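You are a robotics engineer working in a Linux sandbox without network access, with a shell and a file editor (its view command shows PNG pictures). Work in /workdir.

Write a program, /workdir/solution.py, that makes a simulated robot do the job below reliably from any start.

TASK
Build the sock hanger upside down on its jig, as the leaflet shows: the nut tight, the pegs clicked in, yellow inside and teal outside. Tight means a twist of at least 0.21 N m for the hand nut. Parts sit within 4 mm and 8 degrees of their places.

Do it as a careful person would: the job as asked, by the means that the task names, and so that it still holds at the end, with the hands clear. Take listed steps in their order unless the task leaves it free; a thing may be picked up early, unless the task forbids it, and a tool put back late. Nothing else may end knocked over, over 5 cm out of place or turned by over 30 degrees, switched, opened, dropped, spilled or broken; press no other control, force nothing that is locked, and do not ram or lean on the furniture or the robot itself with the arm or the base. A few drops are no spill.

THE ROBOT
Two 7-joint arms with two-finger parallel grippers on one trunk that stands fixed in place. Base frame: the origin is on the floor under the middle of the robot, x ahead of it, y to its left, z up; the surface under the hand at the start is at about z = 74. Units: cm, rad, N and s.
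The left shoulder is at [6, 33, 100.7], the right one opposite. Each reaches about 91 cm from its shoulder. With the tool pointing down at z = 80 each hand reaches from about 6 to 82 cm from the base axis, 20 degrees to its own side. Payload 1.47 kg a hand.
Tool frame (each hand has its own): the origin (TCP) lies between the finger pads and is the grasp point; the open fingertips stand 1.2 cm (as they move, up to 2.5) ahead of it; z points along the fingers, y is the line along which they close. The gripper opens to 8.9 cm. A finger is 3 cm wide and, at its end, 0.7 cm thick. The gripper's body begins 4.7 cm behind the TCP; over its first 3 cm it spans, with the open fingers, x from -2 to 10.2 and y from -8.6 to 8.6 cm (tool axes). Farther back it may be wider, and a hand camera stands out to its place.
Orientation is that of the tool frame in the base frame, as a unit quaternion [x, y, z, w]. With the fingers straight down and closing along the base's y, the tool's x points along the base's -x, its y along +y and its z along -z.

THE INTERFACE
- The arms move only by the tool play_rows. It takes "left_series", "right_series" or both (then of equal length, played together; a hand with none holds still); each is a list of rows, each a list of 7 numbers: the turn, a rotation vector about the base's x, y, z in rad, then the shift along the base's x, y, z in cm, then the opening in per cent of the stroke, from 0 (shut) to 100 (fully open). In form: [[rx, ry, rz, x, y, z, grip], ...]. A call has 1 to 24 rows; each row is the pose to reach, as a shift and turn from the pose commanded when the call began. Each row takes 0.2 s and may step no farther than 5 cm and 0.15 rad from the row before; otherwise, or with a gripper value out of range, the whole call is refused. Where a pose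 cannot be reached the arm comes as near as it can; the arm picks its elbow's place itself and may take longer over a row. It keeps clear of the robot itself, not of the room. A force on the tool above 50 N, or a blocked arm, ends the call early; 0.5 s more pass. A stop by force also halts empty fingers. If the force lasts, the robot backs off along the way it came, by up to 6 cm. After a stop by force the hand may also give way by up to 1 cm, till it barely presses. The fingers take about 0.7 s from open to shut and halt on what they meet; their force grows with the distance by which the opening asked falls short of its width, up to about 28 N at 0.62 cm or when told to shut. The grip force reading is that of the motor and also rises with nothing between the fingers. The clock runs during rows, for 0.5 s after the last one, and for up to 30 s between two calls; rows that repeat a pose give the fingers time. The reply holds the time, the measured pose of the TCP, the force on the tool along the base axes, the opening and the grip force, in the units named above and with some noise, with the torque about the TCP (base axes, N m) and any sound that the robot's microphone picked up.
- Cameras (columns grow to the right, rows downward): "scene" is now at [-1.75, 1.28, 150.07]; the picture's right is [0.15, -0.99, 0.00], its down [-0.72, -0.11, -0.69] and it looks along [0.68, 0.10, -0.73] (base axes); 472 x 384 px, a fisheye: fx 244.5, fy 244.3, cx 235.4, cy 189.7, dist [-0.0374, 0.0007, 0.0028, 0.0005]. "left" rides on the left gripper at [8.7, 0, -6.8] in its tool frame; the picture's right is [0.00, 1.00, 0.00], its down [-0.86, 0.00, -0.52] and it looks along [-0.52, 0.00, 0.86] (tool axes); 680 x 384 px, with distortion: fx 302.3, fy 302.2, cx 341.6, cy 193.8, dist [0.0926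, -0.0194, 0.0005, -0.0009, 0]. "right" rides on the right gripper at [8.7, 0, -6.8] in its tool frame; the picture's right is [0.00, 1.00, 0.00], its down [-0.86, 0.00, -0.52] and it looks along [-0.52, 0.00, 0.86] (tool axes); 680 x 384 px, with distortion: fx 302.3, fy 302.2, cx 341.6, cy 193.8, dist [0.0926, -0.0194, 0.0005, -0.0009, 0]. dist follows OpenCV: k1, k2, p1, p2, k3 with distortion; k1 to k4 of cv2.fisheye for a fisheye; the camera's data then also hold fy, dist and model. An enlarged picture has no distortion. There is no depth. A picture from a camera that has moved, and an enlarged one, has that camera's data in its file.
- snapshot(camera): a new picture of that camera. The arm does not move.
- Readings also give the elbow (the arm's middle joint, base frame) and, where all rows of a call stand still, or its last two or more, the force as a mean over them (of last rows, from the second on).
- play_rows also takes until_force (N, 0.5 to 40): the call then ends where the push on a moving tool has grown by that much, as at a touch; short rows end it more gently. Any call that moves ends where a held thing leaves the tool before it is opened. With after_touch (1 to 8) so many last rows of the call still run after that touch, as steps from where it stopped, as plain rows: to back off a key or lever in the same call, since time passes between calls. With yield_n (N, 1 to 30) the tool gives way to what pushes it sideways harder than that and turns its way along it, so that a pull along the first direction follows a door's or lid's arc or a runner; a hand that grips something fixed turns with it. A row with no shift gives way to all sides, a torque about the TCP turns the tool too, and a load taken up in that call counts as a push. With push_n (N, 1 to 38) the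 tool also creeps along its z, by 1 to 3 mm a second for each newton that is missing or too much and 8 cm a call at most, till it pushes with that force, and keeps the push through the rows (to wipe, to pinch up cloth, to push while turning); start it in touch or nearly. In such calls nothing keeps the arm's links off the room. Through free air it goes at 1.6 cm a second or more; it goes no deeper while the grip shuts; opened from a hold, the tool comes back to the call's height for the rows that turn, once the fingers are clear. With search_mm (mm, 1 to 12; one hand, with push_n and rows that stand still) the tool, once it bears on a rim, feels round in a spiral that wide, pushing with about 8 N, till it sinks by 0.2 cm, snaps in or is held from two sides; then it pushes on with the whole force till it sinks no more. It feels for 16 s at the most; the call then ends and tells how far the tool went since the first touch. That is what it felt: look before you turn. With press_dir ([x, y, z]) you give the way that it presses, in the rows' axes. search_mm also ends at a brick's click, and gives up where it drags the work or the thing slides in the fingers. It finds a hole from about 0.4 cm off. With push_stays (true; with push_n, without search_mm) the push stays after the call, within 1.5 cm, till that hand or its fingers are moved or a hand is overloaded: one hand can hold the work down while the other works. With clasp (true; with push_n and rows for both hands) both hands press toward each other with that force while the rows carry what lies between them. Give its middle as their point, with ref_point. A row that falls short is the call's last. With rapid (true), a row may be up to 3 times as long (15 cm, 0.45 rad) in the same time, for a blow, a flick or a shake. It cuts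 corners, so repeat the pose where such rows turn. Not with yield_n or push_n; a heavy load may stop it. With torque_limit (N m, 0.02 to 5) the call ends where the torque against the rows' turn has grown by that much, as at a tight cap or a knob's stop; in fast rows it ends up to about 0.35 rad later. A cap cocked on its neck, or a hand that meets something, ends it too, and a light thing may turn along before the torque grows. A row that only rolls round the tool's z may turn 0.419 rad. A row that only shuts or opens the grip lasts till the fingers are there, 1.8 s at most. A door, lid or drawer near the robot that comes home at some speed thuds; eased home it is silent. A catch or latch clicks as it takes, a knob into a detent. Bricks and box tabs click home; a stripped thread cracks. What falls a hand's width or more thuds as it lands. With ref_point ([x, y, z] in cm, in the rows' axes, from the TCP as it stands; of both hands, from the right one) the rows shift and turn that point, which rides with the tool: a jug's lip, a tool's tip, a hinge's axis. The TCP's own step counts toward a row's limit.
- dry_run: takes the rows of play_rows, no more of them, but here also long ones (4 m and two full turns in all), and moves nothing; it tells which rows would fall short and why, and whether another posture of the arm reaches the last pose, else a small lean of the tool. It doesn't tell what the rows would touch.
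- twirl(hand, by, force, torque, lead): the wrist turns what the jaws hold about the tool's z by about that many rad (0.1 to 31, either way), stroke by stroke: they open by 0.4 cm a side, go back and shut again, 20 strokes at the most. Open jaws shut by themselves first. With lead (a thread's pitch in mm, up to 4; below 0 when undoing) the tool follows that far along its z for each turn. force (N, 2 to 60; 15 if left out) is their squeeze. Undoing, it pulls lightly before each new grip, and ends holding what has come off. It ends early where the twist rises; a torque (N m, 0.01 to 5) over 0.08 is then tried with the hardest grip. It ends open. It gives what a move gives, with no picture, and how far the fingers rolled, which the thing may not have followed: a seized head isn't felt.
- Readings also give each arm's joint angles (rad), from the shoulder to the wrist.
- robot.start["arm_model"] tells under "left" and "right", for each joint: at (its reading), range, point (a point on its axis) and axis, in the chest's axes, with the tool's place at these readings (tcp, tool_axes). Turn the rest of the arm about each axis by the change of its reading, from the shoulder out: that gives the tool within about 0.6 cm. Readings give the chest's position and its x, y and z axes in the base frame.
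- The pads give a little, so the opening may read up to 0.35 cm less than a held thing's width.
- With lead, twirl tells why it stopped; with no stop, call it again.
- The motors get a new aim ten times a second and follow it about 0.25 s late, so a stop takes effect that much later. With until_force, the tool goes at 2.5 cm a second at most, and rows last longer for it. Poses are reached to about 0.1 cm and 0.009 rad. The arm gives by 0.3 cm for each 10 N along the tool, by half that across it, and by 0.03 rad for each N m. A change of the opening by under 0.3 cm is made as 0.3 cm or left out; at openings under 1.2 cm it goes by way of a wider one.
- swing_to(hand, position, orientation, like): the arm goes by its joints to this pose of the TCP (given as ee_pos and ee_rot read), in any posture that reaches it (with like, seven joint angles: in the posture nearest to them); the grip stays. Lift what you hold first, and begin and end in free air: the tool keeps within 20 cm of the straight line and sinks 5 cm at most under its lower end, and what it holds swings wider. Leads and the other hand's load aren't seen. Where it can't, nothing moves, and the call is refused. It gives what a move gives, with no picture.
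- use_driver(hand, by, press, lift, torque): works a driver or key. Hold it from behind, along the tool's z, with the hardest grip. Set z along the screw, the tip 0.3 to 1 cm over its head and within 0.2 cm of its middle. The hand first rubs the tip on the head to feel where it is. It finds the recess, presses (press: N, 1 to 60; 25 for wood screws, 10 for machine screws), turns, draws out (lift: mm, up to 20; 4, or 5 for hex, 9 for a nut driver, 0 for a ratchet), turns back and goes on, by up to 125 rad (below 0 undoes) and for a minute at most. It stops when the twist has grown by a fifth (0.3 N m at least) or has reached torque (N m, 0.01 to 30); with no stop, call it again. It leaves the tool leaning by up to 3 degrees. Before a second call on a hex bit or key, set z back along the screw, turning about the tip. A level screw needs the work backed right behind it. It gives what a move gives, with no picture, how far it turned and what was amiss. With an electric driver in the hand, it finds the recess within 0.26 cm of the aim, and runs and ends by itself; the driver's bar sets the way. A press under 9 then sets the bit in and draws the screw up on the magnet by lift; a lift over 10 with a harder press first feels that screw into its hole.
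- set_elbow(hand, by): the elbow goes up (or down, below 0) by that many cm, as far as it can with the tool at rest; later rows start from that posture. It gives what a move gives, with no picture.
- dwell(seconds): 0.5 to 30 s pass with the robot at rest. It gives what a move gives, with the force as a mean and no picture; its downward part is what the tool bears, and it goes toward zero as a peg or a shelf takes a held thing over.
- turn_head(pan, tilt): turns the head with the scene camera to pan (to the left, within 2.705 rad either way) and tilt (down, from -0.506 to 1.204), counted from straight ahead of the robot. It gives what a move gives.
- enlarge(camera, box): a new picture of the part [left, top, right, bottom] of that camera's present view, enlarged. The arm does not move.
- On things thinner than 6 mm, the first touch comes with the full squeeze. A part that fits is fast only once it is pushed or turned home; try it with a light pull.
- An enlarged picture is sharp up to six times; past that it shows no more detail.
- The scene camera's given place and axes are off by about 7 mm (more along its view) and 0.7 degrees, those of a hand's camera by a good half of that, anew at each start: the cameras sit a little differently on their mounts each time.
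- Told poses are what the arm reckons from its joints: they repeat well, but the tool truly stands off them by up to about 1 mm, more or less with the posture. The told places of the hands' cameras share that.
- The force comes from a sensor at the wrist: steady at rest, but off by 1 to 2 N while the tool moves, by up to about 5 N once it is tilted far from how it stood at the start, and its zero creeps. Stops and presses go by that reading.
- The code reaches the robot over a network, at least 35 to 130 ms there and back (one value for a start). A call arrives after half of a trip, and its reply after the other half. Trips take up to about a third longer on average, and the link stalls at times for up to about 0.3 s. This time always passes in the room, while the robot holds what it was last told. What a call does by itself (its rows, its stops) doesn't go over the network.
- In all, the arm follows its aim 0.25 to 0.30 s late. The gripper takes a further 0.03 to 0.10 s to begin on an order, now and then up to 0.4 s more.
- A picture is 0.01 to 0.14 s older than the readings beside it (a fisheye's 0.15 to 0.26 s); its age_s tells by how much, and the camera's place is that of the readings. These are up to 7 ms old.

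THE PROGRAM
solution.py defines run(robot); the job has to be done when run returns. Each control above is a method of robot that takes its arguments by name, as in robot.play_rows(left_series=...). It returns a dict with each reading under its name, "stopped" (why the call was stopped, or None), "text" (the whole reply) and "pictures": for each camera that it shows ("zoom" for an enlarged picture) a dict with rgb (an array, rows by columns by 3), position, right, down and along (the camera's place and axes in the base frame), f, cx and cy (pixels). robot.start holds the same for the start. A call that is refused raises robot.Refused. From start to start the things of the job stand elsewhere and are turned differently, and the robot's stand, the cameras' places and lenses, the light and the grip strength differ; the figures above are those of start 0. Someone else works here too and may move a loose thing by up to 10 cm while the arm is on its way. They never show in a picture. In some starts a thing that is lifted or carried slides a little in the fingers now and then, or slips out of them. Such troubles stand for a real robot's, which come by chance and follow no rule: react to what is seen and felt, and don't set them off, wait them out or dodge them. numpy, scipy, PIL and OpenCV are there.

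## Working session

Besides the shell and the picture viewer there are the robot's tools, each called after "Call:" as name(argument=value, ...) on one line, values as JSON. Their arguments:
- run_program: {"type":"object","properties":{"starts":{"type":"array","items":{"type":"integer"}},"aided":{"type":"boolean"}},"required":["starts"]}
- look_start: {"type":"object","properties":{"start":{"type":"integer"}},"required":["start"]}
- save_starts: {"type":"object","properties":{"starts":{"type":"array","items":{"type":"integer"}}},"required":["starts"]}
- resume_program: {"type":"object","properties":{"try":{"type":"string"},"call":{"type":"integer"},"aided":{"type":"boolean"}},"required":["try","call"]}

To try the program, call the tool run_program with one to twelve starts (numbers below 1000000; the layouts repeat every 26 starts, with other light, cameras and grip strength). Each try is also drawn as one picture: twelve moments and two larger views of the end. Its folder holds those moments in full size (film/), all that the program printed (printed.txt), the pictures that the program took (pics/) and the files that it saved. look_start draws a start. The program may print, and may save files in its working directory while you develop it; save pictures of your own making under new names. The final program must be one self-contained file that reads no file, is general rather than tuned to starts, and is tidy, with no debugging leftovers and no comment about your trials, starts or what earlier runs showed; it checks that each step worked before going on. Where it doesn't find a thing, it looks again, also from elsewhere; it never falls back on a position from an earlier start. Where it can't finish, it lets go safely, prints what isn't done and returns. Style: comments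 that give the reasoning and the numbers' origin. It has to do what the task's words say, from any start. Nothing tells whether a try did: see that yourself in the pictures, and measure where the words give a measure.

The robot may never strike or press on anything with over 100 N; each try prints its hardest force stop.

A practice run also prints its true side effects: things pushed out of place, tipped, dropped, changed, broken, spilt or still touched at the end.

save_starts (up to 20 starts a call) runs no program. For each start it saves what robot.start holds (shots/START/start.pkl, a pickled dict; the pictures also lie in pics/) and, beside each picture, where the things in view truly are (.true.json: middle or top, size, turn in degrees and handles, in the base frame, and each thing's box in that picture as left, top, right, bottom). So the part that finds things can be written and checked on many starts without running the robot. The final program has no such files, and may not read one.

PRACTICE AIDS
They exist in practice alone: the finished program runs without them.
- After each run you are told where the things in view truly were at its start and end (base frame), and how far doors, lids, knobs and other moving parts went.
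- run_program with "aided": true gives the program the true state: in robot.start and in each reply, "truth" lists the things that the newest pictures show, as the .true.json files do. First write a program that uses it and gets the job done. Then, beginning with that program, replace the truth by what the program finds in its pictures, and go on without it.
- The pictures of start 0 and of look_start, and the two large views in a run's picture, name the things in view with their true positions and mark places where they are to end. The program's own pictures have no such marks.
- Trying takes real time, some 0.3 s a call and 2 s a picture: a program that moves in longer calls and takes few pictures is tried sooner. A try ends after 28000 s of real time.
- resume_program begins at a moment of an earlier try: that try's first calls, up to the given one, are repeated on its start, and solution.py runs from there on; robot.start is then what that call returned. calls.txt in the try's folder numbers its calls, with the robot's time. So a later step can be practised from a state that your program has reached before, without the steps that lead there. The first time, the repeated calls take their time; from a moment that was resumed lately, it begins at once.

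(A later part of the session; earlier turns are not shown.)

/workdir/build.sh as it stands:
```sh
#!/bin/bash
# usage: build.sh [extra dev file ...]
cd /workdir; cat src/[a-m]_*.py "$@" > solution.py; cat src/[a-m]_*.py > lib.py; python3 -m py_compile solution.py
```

```bash
cd /workdir && cat src/c_hand.py src/e_jig.py
```

```text
# ---------------------------------------------------------------- what the hand must keep clear of
class Box:
    def __init__(self, pose, low, high):
        self.pose = pose @ shift(*np.add(low, high) / 2)
        self.half = np.subtract(high, low) / 2
        self.middle, self.size = self.pose[:3, 3], np.linalg.norm(self.half)

    def gap(self, points):
        over = abs((points - self.middle) @ self.pose[:3, :3]) - self.half
        return np.linalg.norm(np.maximum(over, 0), axis=-1) + np.minimum(over.max(-1), 0)


class Easel(Box):
    """The leaflet: a box with its front cut back along the printed face."""

    def __init__(self, pose):
        super().__init__(pose, (0, -LEAFLET_WIDTH / 2, 0), (LEAFLET_DEPTH, LEAFLET_WIDTH / 2, LEAFLET_HEIGHT))
        self.foot, self.normal = pose[:3, 3], pose[:3, :3] @ unit(np.array([-LEAFLET_HEIGHT, 0, LEAFLET_SETBACK]))

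    def gap(self, points):
        """It topples at a touch and its place is known less well than the jig's, so it counts 0.5 cm larger."""
        return np.maximum(super().gap(points), (points - self.foot) @ self.normal) - 0.5


class Drum:
    """An upright cylinder."""

    def __init__(self, centre, radius, low, high):
        self.middle, self.half = np.array([centre[0], centre[1], (low + high) / 2]), np.array([radius, (high - low) / 2])
        self.size = np.linalg.norm(self.half)

    def gap(self, points):
        local = points - self.middle
        over = np.stack([np.hypot(local[..., 0], local[..., 1]), abs(local[..., 2])], -1) - self.half
        return np.linalg.norm(np.maximum(over, 0), axis=-1) + np.minimum(over.max(-1), 0)


def clearance(points, solids):
    """For each point, the gap to the nearest solid, or to the table, which fingertips may come 0.15 cm nearer to."""
    gap = np.minimum(points[..., 2] - TABLE + 0.15, 5.0)
    low, high = points.reshape(-1, 3).min(0), points.reshape(-1, 3).max(0)
    for solid in solids:
        if np.linalg.norm(solid.middle - np.clip(solid.middle, low, high)) < solid.size + 5.0:
            close = ((points - solid.middle) ** 2).sum(-1) < (solid.size + 5.0) ** 2
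            gap[close] = np.minimum(gap[close], solid.gap(points[close]))
    return gap


def tip_ahead(opening):
    """How far the fingertips stand ahead of the TCP: they swing on links 5.47 cm long, farthest out at 1.8 cm open."""
    return 2.52 - 5.47 + np.sqrt(5.47 ** 2 - (opening / 2 - 0.9) ** 2)


@functools.lru_cache(maxsize=None)
def hand_points(opening):
    """Points on the hand's skin in the tool frame, from its side views, and the gap that each has to keep."""
    side, tip = opening / 2, tip_ahead(opening)
    knuckle, elbow = (side + 1.75, tip - 4.6), (5.3 + 0.38 * opening, -4.1 - 0.035 * opening ** 2)
    finger = np.vstack([grid(np.linspace(-1.5, 1.5, 5), [side + 0.1, side + 0.78], [tip, tip - 1, tip - 2.5, tip - 4]),
                        grid([-0.9, 0, 0.9], [side + 1.35], [tip - 1, tip - 2.2, tip - 3.4])])
    link = np.vstack([line((x, *start), (x, *end)) for x in (-0.9, 0.9)
                      for start, end in ((knuckle, elbow), (elbow, (5.1, -9.0)))])
    body = [grid([-half, 0, half] if z > -5 else [-half, half], np.linspace(-5.15, 5.15, 8), [z])
            for z, half in ((-4.7, 2.1), (-6.2, 2.3), (-8, 2.6), (-10, 2.9), (-12.5, 3.3), (-15.5, 3.75))]
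    body += [grid([-1.5, 0, 1.5], [-5.15, 5.15], [-6.2, -8, -10, -12.5, -15.5]),
             grid([-5.5, -4.3], [-1.6, 0, 1.6], [-8, -10, -12])]                       # the box on the hand's back
    body += [line((start[0], y, start[1]), (end[0], y, end[1]), 1.3) for y in (-1.3, 0, 1.3)
             for start, end in (((7.3, -7.4), (9.5, -6.2)), ((9.5, -6.2), (11, -8.8)), ((3.6, -11.5), (7.3, -8.8)))]  # camera
    body += [radius * spokes(12) + [0, 0, z] for radius, z in ((5.4, -17), (6, -21), (7, -25), (7, -30))]   # wrist
    parts = [finger, finger * [1, -1, 1], link, link * [1, -1, 1], np.vstack(body)]
    return np.vstack(parts), np.concatenate([np.full(len(part), gap) for part, gap in zip(parts, (0.22, 0.22, 0.35, 0.35, 0.45))])


def finger_pieces(opening):
    """What the hand's camera sees of the fingers, as convex pieces in the tool frame, a little enlarged."""
    side, tip = opening / 2, tip_ahead(opening)
    pieces = [grid([-1.55, 1.55], [side - 0.08, side + 0.85], [tip + 0.1, tip - 5.0]),
              grid([-1.1, 1.1], [side, side + 1.45], [tip - 0.8, tip - 5.0]),
              np.vstack([grid([-1.2, 1.2], [side + 0.3, side + 2.4], [tip - 3.4]), grid([-1.2, 1.2], [side + 1.5, 5.9 + 0.38 * opening], [-5.5])])]
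    return pieces + [piece * [1, -1, 1] for piece in pieces]


# A wide open finger's outline: the pad's tip and far side, the finger's tip and back, and its rib; y counts from the pad.
FINGER_EDGES = [Edge.straight(np.multiply(start, [1, side, 1]), np.multiply(end, [1, side, 1]), np.multiply(outward, [1, side, 1]), (0.5, 0.5, 0.5), 0.12)
                .moved(shift(y=side * (STROKE - 0.01) / 2)) for side in (-1, 1) for start, end, outward in (
                    ((1.1, 0, 1.03), (-1.1, 0, 1.03), (0, 0, 1)), ((-1.45, 0, 0.5), (-1.45, 0, -2.2), (-1, 0, 0)),
                    ((1.5, 0.3, 1.02), (1.5, 0.6, 1.02), (0, 0, 1)), ((1.5, 0.76, 0.7), (1.5, 0.76, -0.6), (0, 1, 0)),
                    ((0.9, 1.3, -1.3), (0.9, 1.3, -2.3), (0, 1, 0)))]


# ---------------------------------------------------------------- a hand
class Hand:
    def __init__(self, robot, side):
        self.robot, self.side = robot, side
        self.sign = 1 if side == 'left' else -1
        self.shoulder = np.add(robot.start['chest position'], robot.start['arm_model'][side]['point'][1])
        self.mount, self.parked, self.sag = CAMERA_MOUNT, False, 0.0
        self.clicked = False
        self.take_up(None)
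        self.note(robot.start)
        self.opening = self.width                    # as asked for; width is as read

    def call(self, control, **arguments):
        try:
            return self.note(getattr(self.robot, control)(**arguments))
        except self.robot.Refused as refusal:
            raise Trouble(f'the robot refused a move: {refusal}') from refusal

    def note(self, reply):
        self.reply = reply
        self.pose = shift(*reply[self.side + '_ee_pos']) @ shift(z=-self.sag)
        self.pose[:3, :3] = Rotation.from_quat(reply[self.side + '_ee_rot']).as_matrix()
        self.width = reply[self.side + '_grip_width']
        self.joints = np.array(reply[self.side + '_joint angles'])
        self.force = np.array(reply.get(self.side + '_mean force', reply[self.side + '_contact_force']), float)
        self.twist = reply[self.side + '_ft_torque'][2]
        self.clicked |= 'snap' in str(reply.get('heard'))
        return reply

    def take_up(self, kind, held=None, span=0.0):
        """Notes what the fingers hold: its kind, its pose in the tool frame and its width between them."""
        self.kind, self.held, self.span = kind, held, span

    def correct_height(self, view, sag):
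        """The tool truly stands a millimetre or two off its told height; this takes in what a picture shows of that."""
        self.sag += sag
        for pose in (self.pose, view.pose, view.tool):
            pose[2, 3] -= sag

    # ---- reach
    def posture(self, poses):
        """For each tool pose, the span from the shoulder to the wrist, and the spin from where the last joint ends.

        That joint cannot turn the camera past the forearm; an elbow that leans moves that place by up to 0.4 rad.
        """
        axis = poses[..., :3, 2]
        back = self.shoulder - (poses[..., :3, 3] - WRIST_TO_TCP * axis)
        along = (back * axis).sum(-1)
        across = back - along[..., None] * axis
        spin = np.arctan2((np.cross(poses[..., :3, 0], unit(across)) * axis).sum(-1), (poses[..., :3, 0] * unit(across)).sum(-1))
        return np.hypot(np.linalg.norm(across, axis=-1) - WRIST_OFFSET, along), spin % (2 * np.pi)

    def bend(self, poses):
        """For each tool pose, how far the wrist bends down from the forearm's axis, with the elbow up.

        Near zero the fifth joint whirls round, and the wrist may come out of it flipped, with little reach left.
        """
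        axis = poses[..., :3, 2]
        wrist = poses[..., :3, 3] - WRIST_TO_TCP * axis - self.shoulder
        normal = unit(np.cross(UP, wrist))
        wrist = wrist + WRIST_OFFSET * np.cross(normal, axis)
        span = np.linalg.norm(wrist, axis=-1)
        sag = np.arccos(np.clip((FOREARM ** 2 + span ** 2 - UPPER_ARM ** 2) / (2 * FOREARM * span), -1, 1)) + FOREARM_SKEW
        return np.arctan2((np.cross(unit(wrist), axis) * normal).sum(-1), (unit(wrist) * axis).sum(-1)) - sag

    def stretch(self, poses):
        """For each tool pose, the cm by which the arm could still stretch or fold, or its wrist straighten; a rad counts 30 cm."""
        span = self.posture(poses)[0]
        return np.minimum(np.minimum(UPPER_ARM + FOREARM - span, span - 15.0), 30 * (self.bend(poses) - 0.05))

    def slack(self, poses):
        """For each tool pose, the cm that the arm has to spare with its elbow up; below zero it is out of reach."""
        return np.minimum(self.stretch(poses), 30 * (np.pi - 0.5 - abs(self.posture(poses)[1] - np.pi)))

    def room(self, poses, opening, solids):
        """For each tool pose, by how much the hand keeps more than its gaps, and the forearm 1 cm.

        The forearm is about 10 cm thick and, with the elbow up, stays above the line from the wrist to the shoulder.
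        """
        points, gaps = hand_points(round(opening, 1))
        wrists = poses[:, :3, 3] - WRIST_TO_TCP * poses[:, :3, 2]
        forearm = wrists[:, None] + unit(self.shoulder - wrists)[:, None] * np.arange(4, 36, 2)[:, None]
        underside = (forearm[:, :, None] + np.vstack([-5 * UP, 4 * spokes(6) - 3 * UP])).reshape(len(poses), -1, 3)
        return np.minimum((clearance(carry(poses, points), solids) - gaps).min(-1), clearance(underside, solids).min(-1) - 1.0)

    def effort(self, start, end):
        """A cost for the time that it takes from poses to poses."""
        return 0.01 * np.linalg.norm(end[..., :3, 3] - start[..., :3, 3], axis=-1) + 0.12 * abs(self.posture(end)[1] - self.posture(start)[1])

    def coordinates(self, pose):
        """Range, bearing and height from the shoulder, the tool's lean, and its spin from the last joint's end."""
        x, y = pose[:2, 3] - self.shoulder[:2]
        bearing = np.arctan2(y, x)
        normal = np.cross(-UP, pose[:3, 2])
        lean = unit(normal) * np.arccos(np.clip(-pose[2, 2], -1, 1))
        spin = heading(turn(*-lean) @ pose @ FINGERS_DOWN) - bearing
        return np.array([np.hypot(x, y), bearing, pose[2, 3], *lean[:2], nearest_turn(spin, self.posture(pose)[1])])

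    def standing(self):
        """The coordinates as the tool stands; near the last joint's end only its reading tells on which side the spin is."""
        coordinates = self.coordinates(self.pose)
        return np.r_[coordinates[:5], nearest_turn(coordinates[5], np.pi + self.sign * self.joints[6])]

    def pose_at(self, coordinates):
        reach, bearing, z, lean_x, lean_y, spin = coordinates
        place = shift(*(self.shoulder[:2] + reach * np.array([np.cos(bearing), np.sin(bearing)])), z)
        return place @ turn(lean_x, lean_y) @ turn(z=spin + bearing) @ FINGERS_DOWN

    # ---- moves
    def rows(self, poses):
        return [[*map(float, turn_between(self.pose, pose)), *map(float, pose[:3, 3] - self.pose[:3, 3]),
                 float(np.clip(100 * self.opening / STROKE, 0, 100))] for pose in poses]

    def play(self, poses, **options):
        """Plays poses as rows, twenty to a call so that no call turns by half a turn; ends at the first stop."""
        for first in range(0, len(poses), 20):
            if self.call('play_rows', **{self.side + '_series': self.rows(poses[first:first + 20])}, **options)['stopped']:
                break
        return self.reply['stopped']

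    def move(self, goal, step=2.0, rest=0, **options):
        """Goes in a straight line, step cm to a row."""
        twist, way = turn_between(self.pose, goal), goal[:3, 3] - self.pose[:3, 3]
        count = int(max(1, np.ceil(np.linalg.norm(way) / step), np.ceil(np.linalg.norm(twist) / 0.12)))
        poses = []
        for part in np.arange(1, count + 1) / count:
            poses.append(turn(*twist * part) @ self.pose)
            poses[-1][:3, 3] = self.pose[:3, 3] + way * part
        return self.play(poses + [goal] * rest, **options)

    def feel(self, goal, force, step=0.5):
        """Goes slowly, and stops where it meets something."""
        return self.move(goal, step, until_force=force)

    def grip(self, opening):
        self.opening = opening
        return self.play([self.pose] * 2)

    def holds(self, width):
        """The pads give, so the opening may read 0.35 cm under a held thing's width."""
        return self.opening == 0 and width - 0.45 < self.width < width + 0.35

    def route(self, goal, solids):
        """The lowest way to a pose that the arm reaches and that keeps 1.5 cm more than the hand's gaps, else the best."""
        start, end = self.standing(), self.coordinates(goal)
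        best = (-np.inf, None)
        for rise, draw in sorted(grid([0, 3, 6, 10, 14, 19, 25], [0, 3, 7, 12, 18]).tolist(), key=sum):
            corners = [start, start.copy(), end.copy(), end]
            for corner in corners[1:3]:
                corner[0] = min(corner[0], max(start[0], end[0], 55.0) - draw)
                corner[2] = max(corner[2], min(start[2], end[2]) + rise)
            poses = []
            for a, b in zip(corners, corners[1:]):
                length = np.hypot(np.hypot(b[0] - a[0], max(a[0], b[0]) * (b[1] - a[1])), b[2] - a[2])
                angle = np.linalg.norm([b[3] - a[3], b[4] - a[4], b[5] - a[5] + b[1] - a[1]])
                count = int(np.ceil(max(length / 4.0, angle / 0.125) - 0.01))
                poses += [self.pose_at(a + (b - a) * k / (2 * count)) for k in range(1, 2 * count + 1)]
            poses = np.array([self.pose] + poses)
            room, slack = self.room(poses, max(self.opening, self.width), solids), self.stretch(poses)
            if self.kind:
                room = np.minimum(room, clearance(carry(poses @ self.held, self.kind.skin), solids).min(1) - 0.2)
            # Near its two ends the way need only be as free as those are.
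            ends = [np.linalg.norm(poses[:, :3, 3] - poses[k, :3, 3], axis=1) for k in (0, -1)]
            need = np.minimum(1.5, np.minimum(room[0] + 0.1 * ends[0], room[-1] + 0.1 * ends[1]) - 0.05)
            merit = min((room - need).min(), slack.min() - min(0.5, slack[0], slack[-1]) + 0.1)
            if merit >= 0:
                return list(poses[2::2])
            if (room >= np.minimum(need, 0)).all() and merit > best[0]:
                best = merit, list(poses[2::2])
        if best[0] < -1.5:
            raise Trouble('no free way')
        return best[1]

    def travel(self, goal, solids):
        """The repeated last row lets the arm come to rest before a picture is taken."""
        stopped = self.play(self.route(goal, solids) + [goal])
        if not stopped:
            self.raise_elbow()
        if not stopped and not near(self.pose, goal, 0.3, 0.03):
            stopped = self.move(goal, rest=1)
        if stopped or distance(self.pose, goal) > 0.6:
            raise Trouble(stopped or 'a pose is out of reach')

    def raise_elbow(self):
        """The arm lets its elbow drift to the side, which costs reach and shifts the last joint's end."""
        wrist = self.pose[:3, 3] - WRIST_TO_TCP * self.pose[:3, 2]
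        if abs((self.reply[self.side + '_elbow'] - self.shoulder) @ unit(np.cross(UP, wrist - self.shoulder))) > 9:
            self.call('set_elbow', hand=self.side, by=20)

    @property
    def flipped(self):
        return self.joints[5] < -0.3 or abs(self.joints[4]) > 2.2

    @property
    def wound_up(self):
        """Whether the shoulder's first and third joints have turned against each other, toward their ends."""
        return abs(self.joints[2]) > 1.5

    def unwind(self, pose):
        """Only at the parking place, since the tool may swing 20 cm wide; the angles are those of a flat posture there."""
        like = [-1.0, -0.5, 0.0, 2.27, 0.0, 1.4, float(self.sign * (self.posture(pose)[1] - np.pi))]
        with contextlib.suppress(Trouble):
            self.call('swing_to', hand=self.side, position=pose[:3, 3].tolist(),
                      orientation=Rotation.from_matrix(pose[:3, :3]).as_quat().tolist(), like=like)

    # ---- pictures
    def look(self):
        return View(self.robot.snapshot(camera=self.side)['pictures'][self.side], self.pose, self.mount, self.width)

    def calibrate(self):
        """Finds how the camera truly sits on the hand, by the dark outline of the wide open fingers; gives the view, or None."""
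        picture = self.robot.snapshot(camera=self.side)['pictures'][self.side]
        view = View(picture)
        view.pose = CAMERA_MOUNT
        # The mounts are said to be off by about 0.4 cm, more along the view, and 0.4 degrees.
        seen, shares = fit([view], lambda view, pose: FINGER_EDGES, np.eye(4), [0.25, 0.25, 0.45, 0.005, 0.005, 0.005],
                           (1.0, 0.4, 0.15, 0.08), CAMERA_MOUNT)
        if shares.mean() < 0.7:
            return None
        self.mount = inverse(seen) @ CAMERA_MOUNT
        return View(picture, self.pose, self.mount, self.width)
# ---------------------------------------------------------------- finding the jig and the leaflet
def ring_mean(image, inner, outer):
    """The mean of an image over a ring round each cell; radii in cells."""
    reach = np.linalg.norm(sheet((0, 0, 0), outer, 1), axis=-1)
    kernel = ((reach >= inner) & (reach <= outer)).astype(np.float32)
    return cv2.filter2D(image, -1, kernel / kernel.sum(), borderType=cv2.BORDER_CONSTANT)


def spot_hub(view):
    """The hub is the blue spot with wood all round it; the disc and the leaflet's drawings have none."""
    cell, points = 0.5, sheet((55, 0, JIG_TOP + 0.5), 70, 0.5)
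    blue, wood = (view.plan(view.tint(name), points)[0] for name in ('blue', 'wood'))
    score = ring_mean(blue, 0, HUB_RADIUS / cell) * ring_mean(wood, 6.5 / cell, 14 / cell)
    if score.max() < 0.35:
        return None
    return np.r_[points.reshape(-1, 3)[score.argmax(), :2], JIG_TOP]


def leaflet_face(across, up):
    """Points of the leaflet's printed face, across from its middle and up its slope."""
    slope = unit(np.array([LEAFLET_SETBACK, 0, LEAFLET_HEIGHT]))
    return np.asarray(across)[..., None] * [0, 1, 0] + np.asarray(up)[..., None] * slope


def leaflet_edges(view, pose):
    """Its foot and the lower part of its sides, where the green table lies behind them."""
    half, mix = LEAFLET_WIDTH / 2, (-2.0, 1.6, 0)
    return [Edge.straight(leaflet_face(-half, 0), leaflet_face(half, 0), leaflet_face(0, -1), mix, 0.5)] + [
        Edge.straight(leaflet_face(side * half, 1), leaflet_face(side * half, 14), (0, side, 0), mix, 0.4) for side in (-1, 1)]


def spot_leaflet(view, hub):
    """Tries places behind the jig for the one with table all round the face's lower half and none on it."""
    half = LEAFLET_WIDTH / 2
    table = np.where(view.cover([hub + JIG_RADIUS * 1.05 * spokes(24)]) > 0, 0.5, view.tint('table'))

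    def border(offset):
        sides = [leaflet_face(np.full(8, side * (half + offset)), np.linspace(1.5, 12, 8)) for side in (-1, 1)]
        return np.vstack([leaflet_face(np.linspace(1 - half, half - 1, 22), np.full(22, -offset))] + sides)

    best = np.array([hub[0] + 22, hub[1], 0.0])
    for step, counts in ((1.5, (12, 14, 10)), (0.5, (4, 4, 4))):
        trials = best + grid(*[np.arange(-count, count + 1) for count in counts]) * [step, step, step / 25]
        poses = np.tile(shift(z=TABLE), (len(trials), 1, 1))
        poses[:, :2, 3], poses[:, :3, :3] = trials[:, :2], Rotation.from_rotvec(trials[:, 2:] * UP).as_matrix()
        score = sum(np.sign(offset) * view.read(table, carry(poses, border(offset * step))).mean(1) for offset in (-2, -0.7, 0.7, 2)) / 2
        best = trials[score.argmax()]
    return poses[score.argmax()] if score.max() > 0.15 else None


HUB_RIM = Edge.circle((0, 0, 0), HUB_RADIUS, (1, 0, 0), 72)
JIG_RIM = Edge.circle((0, 0, 0), JIG_RADIUS, (-3, 3, 0), 160)


def rims(view, pose):
    """The edge of the jig's opening, and that of its plate where the plate's side is turned away."""
    outward = ((carry(pose, JIG_RIM.points) - view.eye) * (JIG_RIM.outward @ pose[:3, :3].T)).sum(1) > 0
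    return [edge.only(view.shows(carry(pose, edge.points))) for edge in (HUB_RIM, JIG_RIM.only(outward))]


def hub_heading(view, centre):
    """The heading of one of the six pins: pins and ribs are the only places where the blue plate is not plain."""
    marks = np.vstack([grid([3.8, 4.0, 4.2, 4.4], [-0.9, -0.7, 0.7, 0.9], [0.3, 0.6, 0.9]),
                       barrel(0.3, 0.4, PIN_HEIGHT - 0.15, 12) + PIN_CIRCLE * X])
    angles = np.arange(720) * np.pi / 360
    blue = cv2.GaussianBlur(view.logs[2], (0, 0), 0.04 * view.focal[0] / np.linalg.norm(view.eye - centre))
    steep = np.hypot(*np.gradient(blue)) * cv2.erode((view.tint('blue') > 0.5).astype(np.float32), np.ones((7, 7)))
    score = view.read(steep, carry(shift(*centre) @ turns(angles[:, None] * UP), marks)).mean(1)
    return angles[gaussian_filter1d(score.reshape(6, 120).sum(0), 3, mode='wrap').argmax()]
```

```bash
cd /workdir && cat mock.py | head -70; cat rec.py; cat res.sh; cat my/x3.py my/x3b.py my/x3p.py; cat my/st.py my/v1.py
```

```text
from dev import *
import types,time,sys
lay=pickle.load(open('my/lay.pkl','rb')); sc=pickle.load(open('my/scene.pkl','rb'))
def bench_of(s,hd=0.3):
    st=pickle.load(open(f'shots/{s}/start.pkl','rb')); rb=types.SimpleNamespace(start=st)
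    hub,lf=sc[s]; hub=np.r_[hub[:2]-[.3,0],JIG_TOP]; B=Bench(hub,lf); B.hub=B.hub@turn(z=hd); B.slots=[]; pegs=[]
    for t in lay[s][1]:
        c=np.array(t['centre']); p=shift(*c)@turn(z=np.radians(t['yaw']))
        if 'arm' in t['name']: B.loose.append(Part(BAR,p@shift(-6.2,0,.7)))
        elif 'disc' in t['name']: B.loose.append(Part(DISC,p@shift(z=.8)))
        elif 'nut' in t['name']: B.loose.append(Part(NUT,p@shift(z=.7)))
        elif 'peg' in t['name']: pegs.append((p@shift(z=-3.6),t['name'].split()[0]))
    best=None
    for f in (0,np.pi):
        for sl,n in rack_slots():
            if n!=pegs[0][1]: continue
            R=pegs[0][0]@turn(z=f)@inverse(sl)
            e=sum(min(distance(R@q,p) for q,m in rack_slots() if m==k) for p,k in pegs)
            if best is None or e<best[0]: best=e,R
    B.rack=best[1]; B.rack[2,3]=PEG_IN_RACK; B.slots=rack_slots(); B.rack_lost=False
    return [Hand(rb,'left'),Hand(rb,'right')],B
if __name__=='__main__':
  for s in map(int,sys.argv[1:]):
    hands,B=bench_of(s,0.3+s); o=[]; t0=time.time()
    for kind in NEEDED:
        while B.lacking(kind) and B.supply(kind):
            t=time.time()
            P=plan_next(B,hands,B.supply(kind),())
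            if P is None: o.append(f'!!{kind.name}x{len(B.supply(kind))}'); break
            B.take(P.part); g=P.grasp; P.hand.pose=shift(z=6)@P.target.pose@inverse(g.held)
            for h in hands: h.parked=h is not P.hand
            lean=np.arccos(min(1,-g.tool[2,2])); sw=np.linalg.norm(turn_between(g.tool@g.held,P.part.pose)); aside=np.linalg.norm((P.way_out[1]-g.tool)[:2,3])
            x=inverse(g.held)@[0,0,2.5,1]
            o.append(kind.name[0]+P.hand.side[0].upper()+(f'l{lean:.2f}' if lean>.01 else '')+(f's{sw:.1f}' if sw>.01 else '')+(f'a{aside:.0f}' if aside>.01 else '')+('X' if abs(g.held[1,1])<.5 and 'peg' in kind.name else '')+('>rest' if P.target.seat is None else '*' if 'peg' in kind.name and abs(np.sin(heading(P.target.pose)-heading(B.hub)-P.target.seat*np.pi/3))>.1 else '')+(f'({time.time()-t:.0f}s)' if time.time()-t>3 else ''))
            if P.target.seat is None: B.loose.append(Part(kind,P.target.pose))
            else: B.filled[kind].add(P.target.seat)
    print(s,' '.join(o),'%.0fs'%(time.time()-t0),flush=True)


import pickle as _pk, traceback as _tb, time as _tm
_KINDS={k.name:k for k in NEEDED}
class Rec:
    def __init__(s,robot):
        s._r=robot; s.start=robot.start; s.Refused=robot.Refused; s.log=[('start',{},robot.start)]; s.states={}; s.base=0
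        if '_STATE' in globals():
            st=_pk.loads(_STATE); s.base=st['call']; s.start=dict(s.dwell(seconds=0.5)); s.start['arm_model']=st['arm_model']
    def __getattr__(s,name):
        f=getattr(s._r,name)
        def g(**k):
            r=f(**k); s.log.append((name,k,r)); return r
        return g
def _dump(job):
    b=job.bench; R=job.robot; call=len(R.log)-1+R.base
    R.states[call]=_pk.dumps(dict(call=call,arm_model=R.start['arm_model'],hands=[(h.mount,h.sag,h.parked,h.opening) for h in job.hands],
        bench={k:v for k,v in b.__dict__.items() if k not in('loose','filled')},loose=[(p.kind.name,p.pose,p.range) for p in b.loose],filled={k.name:v for k,v in b.filled.items()}))
    return call
def _load(job):
    st=_pk.loads(_STATE); b=job.bench=Bench(np.zeros(3),np.eye(4)); b.__dict__.update(st['bench'])
    b.loose=[Part(_KINDS[n],p,r) for n,p,r in st['loose']]; b.filled={_KINDS[n]:v for n,v in st['filled'].items()}
    for h,(h.mount,h.sag,h.parked,h.opening) in zip(job.hands,st['hands']): h.note(h.reply)
_transfer=Job.pick
def _tr(self,kind):
    print('@',_dump(self),kind.name,'cpu %.0f'%_tm.process_time()); return _transfer(self,kind)
Job.pick=_tr
if '_STATE' in globals(): Job.survey=_load
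import builtins as _bi
_dbg=open('dbg.txt','w')
def print(*a):
    t=' '.join(map(str,a)); _dbg.write(t+'\n'); _dbg.flush()
    if t.startswith(('Trouble','No pic','Not fin','The sock','!')): _bi.print(t[:200])
_run=run
def run(robot):
    robot=Rec(robot)
    try: _run(robot)
    except Exception: print('!',_tb.format_exc()[-1500:])
    finally:
        _pk.dump(robot.log,open('log.pkl','wb')); _pk.dump(robot.states,open('states.pkl','wb'))
#!/bin/bash
# usage: res.sh RUNDIR CALL  -> dev build that resumes there
cd /workdir; python3 -c "
import pickle,sys
print('\n_STATE='+repr(pickle.load(open('runs/$1/states.pkl','rb'))[$2]))" > my/state.py && shift 2 && ./build.sh my/state.py "$@" rec.py

# dev harness: lets parts fall in mid-carry
TRIES, TROUBLES = 200, 60
_travel, _pick0, _asm = Hand.travel, Job.pick, Job.assemble
_drop = dict(armed=False, done=set(), job=None, rng=None)
def _truth(job, hand, kind):
    r = job.robot.snapshot(camera='scene'); key = {'bar': 'arm'}.get(kind.name, kind.name.split()[0]); c = job.bench.jig[:3, 3]
    return [(np.subtract(t['centre'], [c[0], c[1], 0]).round(1).tolist(), t['yaw'], t.get('tilt', 0)) for t in r.get('truth', []) if key in t['name'] and (t.get('tilt', 0) > 3 or kind in (DISC, NUT))]
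def _pk1(self, kind):
    hand, target = _pick0(self, kind)
    if _drop['rng'] is None: _drop['rng'] = np.random.default_rng(int(abs(self.robot.start['left_ee_pos'][0]) * 100 + self.bench.jig[0, 3] * 100))
    key = kind.name, self.bench.lacking(kind)
    _drop['job'] = self; _drop['armed'] = DROP(kind) and key not in _drop['done']; _drop['done'].add(key)
    return hand, target
def _trav(self, goal, solids):
    if not (self.kind and _drop['armed']): return _travel(self, goal, solids)
    _drop['armed'] = False
    way = self.route(goal, solids) + [goal]; k = int(min(len(way) - 1, _drop['rng'].integers(2, 10)))
    rows = self.rows(way[:k + 2][:20])
    for r in rows[k - 1:]: r[6] = float(min(100, 100 * (self.span + 2.0) / STROKE))
    self.call('play_rows', **{self.side + '_series': rows}); self.grip(0)
    print('! drop', self.kind.name, _drop['job'].bench.lacking(self.kind), 'call', len(self.robot.log) + self.robot.base, (self.pose[:3, 3] - [*_drop['job'].bench.jig[:2, 3], 0]).round(0), _truth(_drop['job'], self, self.kind))
    raise Trouble('left the tool')
def _assemble(self):
    for _ in range(4):
        try: return _asm(self)
        except Stuck as t:
            kind = next((k for k in PEGS.values() if k.name in str(t)), None)
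            if kind is None: raise
            print('! given up:', t, _truth(self, None, kind)); NEEDED[kind] -= 1; self.bench.loose = [p for p in self.bench.loose if p.kind is not kind]
Job.pick, Hand.travel, Job.assemble = _pk1, _trav, _assemble

DROP = lambda kind: kind not in PEGS.values()
_lack = Bench.lacking
Bench.lacking = lambda self, kind: 0 if kind in PEGS.values() else _lack(self, kind)
Job.screw_on = lambda self, hand: None

DROP = lambda kind: kind in PEGS.values()
import sys,os; sys.path.insert(0,"/workdir"); os.chdir("/workdir")
from dev import *
import types
KINDS={k.name:k for k in NEEDED}
def state(run,call):
    L=pickle.load(open(f'runs/{run}/log.pkl','rb')); S=pickle.load(open(f'runs/{run}/states.pkl','rb')); st=pickle.loads(S[call])
    r=[x[2] for x in L[:call+1] if 'left_ee_pos' in x[2]][-1]
    rb=types.SimpleNamespace(start=dict(L[0][2],**{k:v for k,v in r.items() if k!='pictures'}))
    hands=[Hand(rb,'right'),Hand(rb,'left')]
    for h,(h.mount,h.sag,h.parked,h.opening) in zip(hands,st['hands']): h.note(h.reply)
    b=Bench(np.zeros(3),np.eye(4)); b.__dict__.update(st['bench'])
    b.loose=[Part(KINDS[n],p,r) for n,p,r in st['loose']]; b.filled={KINDS[n]:v for n,v in st['filled'].items()}
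    b.rack_lost=st['bench'].get('rack_lost',False)
    return L,hands,b
import sys; sys.path.insert(0,'/workdir'); sys.path.insert(0,'/workdir/my')
from col import *
sel=list(map(int,sys.argv[2:]))
V={i:v for i,s,v,T in each_view(sys.argv[1],set(sel) or None)}
if not sel: print(sorted(V)); sys.exit()
ims=[cv2.putText(bgr(V[k]),str(k),(5,20),0,0.7,(0,0,255),2) for k in sel]
cv2.imwrite('my/a.png',vcat([hcat(ims[i:i+2]) for i in range(0,len(ims),2)]))
```

```bash
cd /workdir && ./build.sh rec.py && (python3 mock.py $(seq 0 12) > my/m1.txt 2>&1 & python3 mock.py $(seq 13 25) > my/m2.txt 2>&1; wait); grep -c . my/m1.txt my/m2.txt; grep -h '!!\|Error' my/m1.txt my/m2.txt; awk '{print $1,$NF}' my/m1.txt my/m2.txt | tr '\n' ';'; grep -o '>rest' my/m1.txt my/m2.txt | wc -l
```

```text
my/m1.txt:13
my/m2.txt:13
0 2s;1 2s;2 2s;3 2s;4 2s;5 2s;6 2s;7 2s;8 3s;9 2s;10 2s;11 2s;12 4s;13 2s;14 2s;15 3s;16 2s;17 2s;18 2s;19 4s;20 3s;21 2s;22 2s;23 5s;24 2s;25 2s;20
```

Call:
run_program(starts=[134], aided=true)

```text
start 134: the program ran to its end; ended at 1212 s after 570 calls; force stops 0; side effects: none; picture: runs/032_start134/film.png
truly, at the start (base frame, cm): hanger arm middle [36.1, 19.5, 74.7], turned 1.0 degrees; hanger arm middle [34.7, 39.6, 74.7], turned -132.0 degrees; hanger arm middle [58.0, 33.0, 74.7], turned 92.0 degrees; hanger arm middle [46.4, 28.6, 74.7], turned -99.0 degrees; hanger arm middle [50.8, 27.6, 74.7], turned 91.0 degrees; hanger arm middle [61.6, 16.1, 74.7], turned 130.0 degrees; locking disc middle [64.3, -24.9, 74.8], turned 17.0 degrees; hand nut middle [33.5, -35.8, 74.7], turned -116.0 degrees; yellow swivel peg middle [33.9, -15.3, 78.3], turned -99.0 degrees; yellow swivel peg middle [33.2, -19.8, 78.3], turned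 -99.0 degrees; yellow swivel peg middle [32.4, -24.2, 78.3], turned -99.0 degrees; yellow swivel peg middle [38.0, -16.0, 78.3], turned -99.0 degrees; yellow swivel peg middle [37.3, -20.4, 78.3], turned -99.0 degrees; yellow swivel peg middle [36.6, -24.9, 78.3], turned -99.0 degrees; teal swivel peg middle [42.2, -16.7, 78.3], turned -99.0 degrees; teal swivel peg middle [41.4, -21.1, 78.3], turned -99.0 degrees
truly, at the end (base frame, cm): hanger arm middle [54.1, -4.8, 82.4], turned -25.0 degrees; hanger arm middle [47.2, -9.9, 82.4], turned -82.0 degrees; hanger arm middle [37.8, 2.3, 82.4], turned 158.0 degrees; hanger arm middle [39.0, -6.6, 82.4], turned -141.0 degrees; hanger arm middle [44.6, 7.6, 82.4], turned 100.0 degrees; hanger arm middle [53.1, 4.1, 82.4], turned 37.0 degrees; locking disc middle [46.1, -1.1, 83.9], turned 53.0 degrees; hand nut middle [46.0, -1.1, 85.4], turned -79.0 degrees; yellow swivel peg middle [39.3, -6.3, 86.0], turned -141.0 degrees; yellow swivel peg middle [44.7, 7.2, 85.9], turned -82.0 degrees; yellow swivel peg middle [53.7, -4.6, 85.9], turned -25.0 degrees; yellow swivel peg middle [52.8, 3.9, 85.9], turned 36.0 degrees; yellow swivel peg middle [47.2, -9.5, 85.9], turned -81.0 degrees; yellow swivel peg middle [38.2, 2.2, 85.9], turned -24.0 degrees; teal swivel peg middle [43.6, 13.1, 85.9], turned -80.0 degrees; teal swivel peg middle [34.6, -10.1, 85.9], turned -142.0 degrees
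Trouble: the bar was not taken: the fingers met something on their way
Trouble: stopped in row 7 (left hand): the held thing left the tool; the commanded pose is now the measured one
The sock hanger is built.
```

```bash
cd /workdir && grep -v '  push\| twist\| stroke' runs/032_start134/dbg.txt | cut -c1-170 | head -90
```

```text
jig right [46.02 -0.98 81.69] [0.92 0.83]
heading 29.5 [ 0.25  0.1  -0.34]
jig left [45.83 -1.06 81.66] [0.9  0.93]
heading 30.0 [-0.07  0.16 -0.6 ]
leaflet [-0.31  0.16] [69.   6.6] 0.6 [0.74 0.87 1.  ]
@ 18 bar cpu 4
pick bar left [50.8  27.66 74.7 ] 90.9 lean 0.00 open 2.9 cost 0.0 seat 1 t 46.0
 hold [-0.08  0.    0.03] [ 0.001  0.    -0.003] [0.8  1.   0.73 1.  ] True 1.18
 aim [ 0.11 -0.11  0.11] [0.003 0.006 0.003] hub [45.97 -1.08] 30.0 sag -0.00
 down 0.01 [-0.1  0.7  0.7] None
 after True [45.94 -1.16] 29.6 sag 0.02 swing [0. 0. 0. 0. 0. 0.]
@ 32 bar cpu 5
pick bar left [61.61 16.09 74.7 ] 130.2 lean 0.00 open 2.9 cost 0.0 seat 0 t 65.3
 hold [-0.06 -0.01  0.03] [-0.002  0.008 -0.001] [0.71 1.   1.   1.  ] True 1.18
 aim [-0.08  0.08 -0.05] [ 0.003 -0.01  -0.007] hub [45.91 -1.08] 29.5 sag -0.01
 down 0.05 [-0.4  0.4  1.2] None
 after True [45.88 -1.1 ] 29.4 sag 0.01 swing [-0.  0.  0.  0.  0.  0.]
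@ 46 bar cpu 6
pick bar left [58.03 32.99 74.7 ] 92.3 lean 0.00 open 2.9 cost 0.0 seat 2 t 86.9
 hold [-0.19 -0.01  0.02] [-0.001 -0.025  0.002] [0.83 1.   0.4  0.54] True 1.18
 aim [ 0.19 -0.08 -0.05] [-0.011 -0.025 -0.002] hub [45.92 -1.15] 29.4 sag -0.01
 down 0.86 [0.1 0.7 1.6] None
 search 0.28 [-0.28, -0.11, -0.46] 
 hold [0.12 0.01 0.21] [ 0.001  0.007 -0.003] [1.  1.  0.6 1. ] True 1.18
 aim [-0.35 -0.12  0.19] [0.002 0.004 0.053] hub [45.82 -0.97] 32.3 sag -0.06
 down 0.16 [-0.5  0.2  0.7] None
 after True [45.84 -1.02] 32.4 sag -0.10 swing [ 0.  3. -0.  0.  0.  0.]
@ 66 bar cpu 7
pick bar left [46.39 28.52 74.7 ] -98.9 lean 0.00 open 2.9 cost 0.0 seat 3 t 131.1
Trouble: the bar was not taken: the fingers met something on their way
 inspect True [] 33.8 [ 0.   2.5 -1.4  0.   0.   0. ]
@ 74 bar cpu 10
pick bar left [44.15 33.25 74.7 ] -98.6 lean 0.00 open 2.9 cost 0.0 seat 3 t 146.1
 hold [-0.    0.01 -0.08] [ 0.001  0.01  -0.002] [1. 1. 1. 1.] True 1.18
 aim [-0.25  0.06  0.05] [-0.006  0.012 -0.008] hub [45.96 -0.99] 33.6 sag 0.07
 down -0.07 [-0.4  0.6  1.5] None
 after True [45.96 -1.08] 33.4 sag 0.04 swing [-0.   2.5 -1.4  0.   0.   0. ]
@ 88 bar cpu 11
pick bar left [34.67 39.59 74.7 ] -131.9 lean 0.00 open 2.9 cost 0.0 seat 4 t 168.6
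Trouble: stopped in row 7 (left hand): the held thing left the tool; the commanded pose is now the measured one
 inspect True [] 33.6 [ 0.4  2.9 -1.1 -0.4  0.   0. ]
@ 99 bar cpu 16
pick bar left [36.18 19.44 74.7 ] 0.8 lean 0.00 open 2.9 cost 0.0 seat 5 t 190.7
 hold [0.   0.   0.04] [-0.    -0.008 -0.001] [0.97 1.   1.   1.  ] True 1.18
 aim [-0.18  0.09  0.01] [-0.006 -0.008  0.001] hub [45.99 -1.11] 33.7 sag -0.03
 down 0.09 [-0.1  0.2  1. ] None
 after True [46.03 -1.07] 33.5 sag -0.05 swing [ 0.8  2.9 -1.4 -0.4  0.   0. ]
@ 113 bar cpu 18
pick bar left [43.78 35.12 74.7 ] -115.0 lean 0.00 open 2.9 cost 0.4 seat None t 218.5
 hold [ 0.04  0.   -0.13] [-0.    -0.061 -0.005] [0.54] False 1.41
 aim [-0.16 -0.08 -0.05] [ 0.003 -0.035  0.057] hub [46.03 -1.07] 33.5 sag -0.05
 down 0.58 [-0.2  0.1  1.3] None
@ 133 bar cpu 22
pick bar left [57.4   0.24 82.38] -168.7 lean 0.00 open 2.9 cost 0.0 seat 4 t 244.6
 hold [ 0.04 -0.01 -0.04] [-0.002  0.006  0.001] [0.87 1.   0.87 1.  ] True 1.18
 aim [-0.11  0.13  0.05] [-0.005  0.    -0.009] hub [45.96 -0.92] 33.0 sag 0.07
 down -0.03 [-0.2  0.5  2.9] None
 after True [45.99 -0.91] 33.0 sag 0.06 swing [ 0.6  2.7 -1.6 -1.  -0.1  0.1]
 inspect True [] 33.0 [ 0.5  2.7 -0.5 -1.4 -0.2  0.2]
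@ 151 disc cpu 25
pick disc right [ 64.35 -24.92  74.8 ] -0.0 lean 0.00 open 4.7 cost 0.0 seat 0 t 279.3
 hold [-0.04 -0.01  0.01] [-0.001  0.012  0.001] [0.98 1.  ] True 2.92
 hold2 [-0.04 -0.01  0.01] [-0.001  0.009  0.   ] [0.98 1.  ]
 aim [-0.08 -0.04  0.02] [-0.004 -0.006  0.005] hub [46.03 -0.95] 33.3 sag 0.05
 down -0.00 [-0.4  0.1  0.2] None
 after True [46.03 -0.92] 33.3 sag 0.07 swing [ 0.4  2.6 -0.5 -1.4 -0.1  0.1]
@ 168 nut cpu 26
pick nut right [ 33.49 -35.82  74.7 ] -0.0 lean 0.00 open 5.0 cost 0.0 seat 0 t 302.2
 hold [-0.01 -0.    0.  ] [-0.    0.03  0.  ] [1. 1.] True 3.18
 hold2 [-0.01 -0.    0.01] [ 0.     0.003 -0.   ] [1. 1.]
 aim [ 0.04 -0.   -0.03] [ 0.001 -0.001  0.003] hub [46.03 -0.93] 33.2 sag -0.03
 down 1.30 [ 0.1 -0.2  0. ] None
 after True [46.07 -1.07] 33.5 sag 0.08 swing [-0.2  2.3 -0.8  1.2  0.2 -0.7]
@ 243 yellow peg cpu 28
pick yellow peg right [ 37.34 -20.43  78.35] -99.2 lean 0.00 open 2.9 cost 0.0 seat 4 t 453.2
 hold [ 0.12  0.   -0.03] [ 0.001 -0.032  0.002] [0.94] True 1.18
 hold2 [ 0. -0.  0.] [ 0.    -0.004  0.   ] [0.94]
 socket [-0.03 -0.01 -0.  ] [0.96 1.  ]
 aim [-0.03 -0.   -0.1 ] [0.007 0.    0.005] hub [46.05 -1.05] 33.4 sag -0.05
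 down 0.78 [-0.2  0.2 -0.2] None
 after True [45.98 -1.14] 32.6 sag -0.04 swing [-0.2  2.2 -0.9  1.6  0.2 -0.8]
@ 263 yellow peg cpu 29
pick yellow peg right [ 33.92 -15.32  78.35] -99.2 lean 0.00 open 2.9 cost 0.0 seat 3 t 479.5
 hold [-0.02 -0.   -0.01] [ 0.003 -0.021 -0.001] [0.89] True 1.18
 hold2 [-0.08 -0.01  0.  ] [ 0.001 -0.003 -0.001] [0.97]
 socket [-0.05 -0.12 -0.  ] [0.79 1.  ]
 aim [ 0.01  0.09 -0.05] [ 0.002 -0.001  0.011] hub [45.89 -1.06] 33.5 sag -0.05
 down 0.67 [-0.5  0.2 -0.5] None
 after True [45.9  -1.13] 34.1 sag -0.04 swing [-0.1  2.3 -0.5  0.1  0.2 -0.8]
@ 283 yellow peg cpu 30
```

View /workdir/runs/032_start134/film.png

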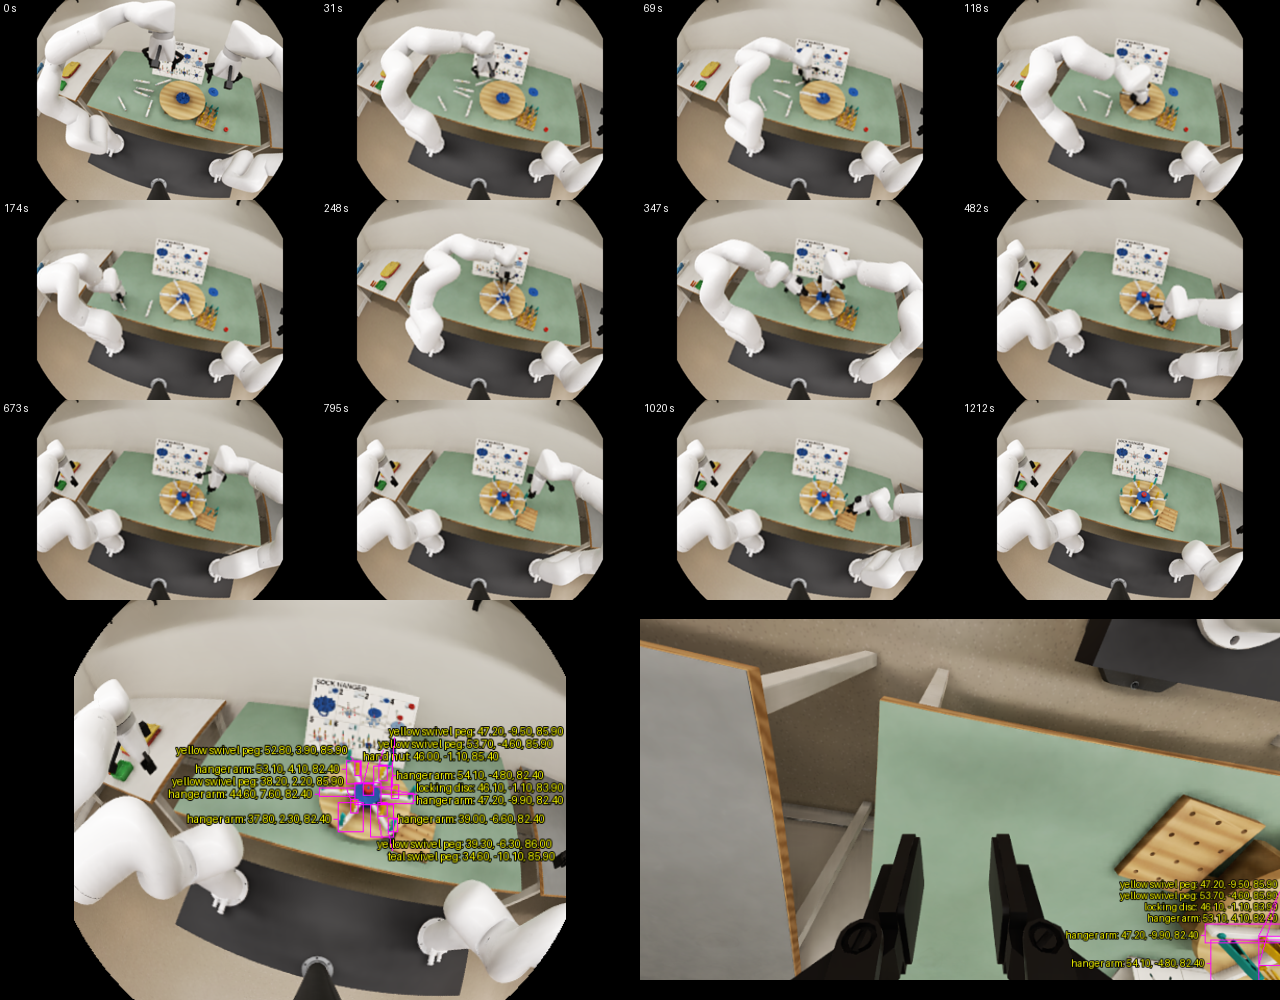

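```bash
cd /workdir && grep -v '  push\| twist\| stroke\| hold\| aim' runs/032_start134/dbg.txt | cut -c1-170 | tail -n +56; ls -la --time-style=full-iso runs/032_start134/ my/m1.txt solution.py | cut -c30-; ls -la --time-style=full-iso runs/032_start134/pics | sed -n '4p;$p' | cut -c30-
```

```text
 after True [45.98 -1.14] 32.6 sag -0.04 swing [-0.2  2.2 -0.9  1.6  0.2 -0.8]
@ 263 yellow peg cpu 29
pick yellow peg right [ 33.92 -15.32  78.35] -99.2 lean 0.00 open 2.9 cost 0.0 seat 3 t 479.5
 socket [-0.05 -0.12 -0.  ] [0.79 1.  ]
 down 0.67 [-0.5  0.2 -0.5] None
 after True [45.9  -1.13] 34.1 sag -0.04 swing [-0.1  2.3 -0.5  0.1  0.2 -0.8]
@ 283 yellow peg cpu 30
pick yellow peg right [ 33.2  -19.76  78.35] -99.1 lean 0.00 open 2.9 cost 0.0 seat 1 t 506.8
 socket [-0.11  0.01 -0.  ] [1. 1.]
 down 0.67 [-0.7  0.2  1. ] None
 search 0.28 [-0.19  0.92  8.04] [-0.13, -0.06, -0.21] 
 after True [45.96 -1.07] 36.1 sag 0.13 swing [-0.8  2.2  0.   0.1 -0.  -1. ]
@ 307 yellow peg cpu 31
pick yellow peg right [ 36.66 -24.86  78.35] -99.2 lean 0.00 open 2.9 cost 0.0 seat 2 t 557.7
 socket [-0.01  0.03 -0.  ] [1. 1.]
 down 0.86 [-0.4  0.2 -1.2] None
 after True [45.96 -0.99] 37.0 sag 0.12 swing [-1.2  2.   1.1  0.2 -0.2 -1.6]
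@ 328 yellow peg cpu 33
pick yellow peg right [ 32.49 -24.18  78.35] -99.3 lean 0.00 open 2.9 cost 0.0 seat 5 t 590.1
 socket [-0.01 -0.03 -0.  ] [1. 1.]
 down 0.58 [-0.3  0.1 -0.6] None
 after True [45.97 -1.06] 37.1 sag 0.04 swing [-1.2  1.9  1.   0.1 -0.1 -3.1]
@ 348 yellow peg cpu 34
pick yellow peg right [ 38.06 -15.98  78.35] -98.9 lean 0.15 open 2.9 cost 1.5 seat 0 t 626.7
 socket [ 0.   -0.02 -0.  ] [0.67 1.  ]
 down 0.70 [-0.3  0.3  0.1] None
 after True [45.94 -1.1 ] 37.4 sag -0.03 swing [-1.3  2.3  1.   0.1 -0.1 -3.1]
 inspect True [] 37.4 [-1.2  2.4  1.3  0.3 -0.3 -2.9]
@ 374 teal peg cpu 36
pick teal peg right [ 45.63 -21.8   78.35] -99.2 lean 0.00 open 2.9 cost 0.0 seat 4 t 665.0
 socket [-0.01  0.   -0.  ] [1. 1.]
 down 0.54 [-0.5  0.4  0. ] None
 after True [45.92 -1.09] 36.8 sag 0.03 swing [-1.3  2.4  1.3  0.2 -0.2 -3.1]
@ 393 teal peg cpu 37
pick teal peg right [ 41.5  -21.12  78.35] -99.1 lean 0.00 open 2.9 cost 0.0 seat 3 t 690.4
 socket [0.12 0.01 0.  ] [1. 1.]
 down 0.70 [-1.   0.2  0.4] None
 after True [46.07 -0.97] 36.7 sag -0.02 swing [-1.3  2.3  1.2  0.3 -0.3 -3.1]
@ 410 teal peg cpu 38
pick teal peg right [ 40.77 -25.62  78.35] -98.4 lean 0.00 open 2.9 cost 0.0 seat 2 t 714.0
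 socket [-0.03  0.   -0.  ] [1.   0.94]
 down 0.64 [-0.3  0.5  0.7] None
 search 0.22 [-0.39  0.27  7.89] [0.25, -0.18, -0.42] 
 after True [46.16 -1.04] 39.0 sag 0.08 swing [-1.4  2.1  1.2  0.3 -0.3 -3.2]
@ 432 teal peg cpu 39
pick teal peg right [ 44.91 -26.24  78.35] -99.2 lean 0.15 open 2.9 cost 0.2 seat 0 t 763.0
 socket [ 0.01 -0.   -0.  ] [1. 1.]
 down 0.69 [0.2 0.4 0.1] None
 after True [45.97 -1.13] 38.5 sag -0.01 swing [-1.3  2.2  1.2  0.3 -0.3 -3.2]
@ 450 teal peg cpu 41
pick teal peg right [ 46.4  -17.26  78.35] -101.1 lean 0.45 open 2.9 cost 9.6 seat None t 938.3
 down 0.89 [-0.4  0.3  0.6] None
 search 0.00 [-0.02, 0.17, -0.9] ): it sank and bears again, or is held from two sides; the com
@ 484 teal peg cpu 265
pick teal peg right [ 45.54 -21.67  78.35] -101.6 lean 0.15 open 2.9 cost 0.2 seat 5 t 960.1
 socket [ 0. -0. -0.] [1. 1.]
 down 0.62 [-0.4  0.3 -0.3] None
 after True [46.04 -1.1 ] 37.9 sag -0.04 swing [-1.4  2.3  1.3  0.6 -0.6 -3.1]
@ 506 teal peg cpu 266
pick teal peg right [ 42.1  -16.62  78.35] -100.5 lean 0.45 open 2.9 cost 9.6 seat None t 1151.6
 down 0.10 [-0.1  0.9  0.7] None
@ 540 teal peg cpu 442
pick teal peg right [ 41.32 -21.1   78.35] -101.6 lean 0.00 open 2.9 cost 0.0 seat 1 t 1167.8
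 socket [ 0.1  -0.01 -0.  ] [0.96 1.  ]
 down 0.65 [-0.4  0.9  0.4] None
 after True [46.07 -0.99] 37.3 sag -0.01 swing [-1.5  2.9  1.2  0.6 -0.6 -3.1]
 inspect True [] 37.9 [-2.   2.5  0.1  0.7 -0.1 -3.4]
The sock hanger is built.
34 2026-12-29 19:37:21.443553345 +0000 my/m1.txt
36 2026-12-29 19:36:50.481658702 +0000 solution.py



 4096 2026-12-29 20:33:31.927714476 +0000 .
 4096 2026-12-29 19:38:18.459556071 +0000 ..
12330 1970-01-01 00:00:00.000000000 +0000 calls.txt
14912 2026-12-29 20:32:47.111712333 +0000 dbg.txt
 4096 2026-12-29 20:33:31.815714470 +0000 film
70791 1970-01-01 00:00:00.000000000 +0000 film.png
99461 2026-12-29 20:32:56.215712768 +0000 log.pkl
12288 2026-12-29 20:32:46.759782309 +0000 pics
  209 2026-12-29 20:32:47.111712333 +0000 printed.txt
21536 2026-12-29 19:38:18.466463890 +0000 solution.py
25324 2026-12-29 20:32:56.225164434 +0000 states.pkl
72 1970-01-01 00:00:00.000000000 +0000 000_left.json
93 1970-01-01 00:00:00.000000000 +0000 622_right.png
```

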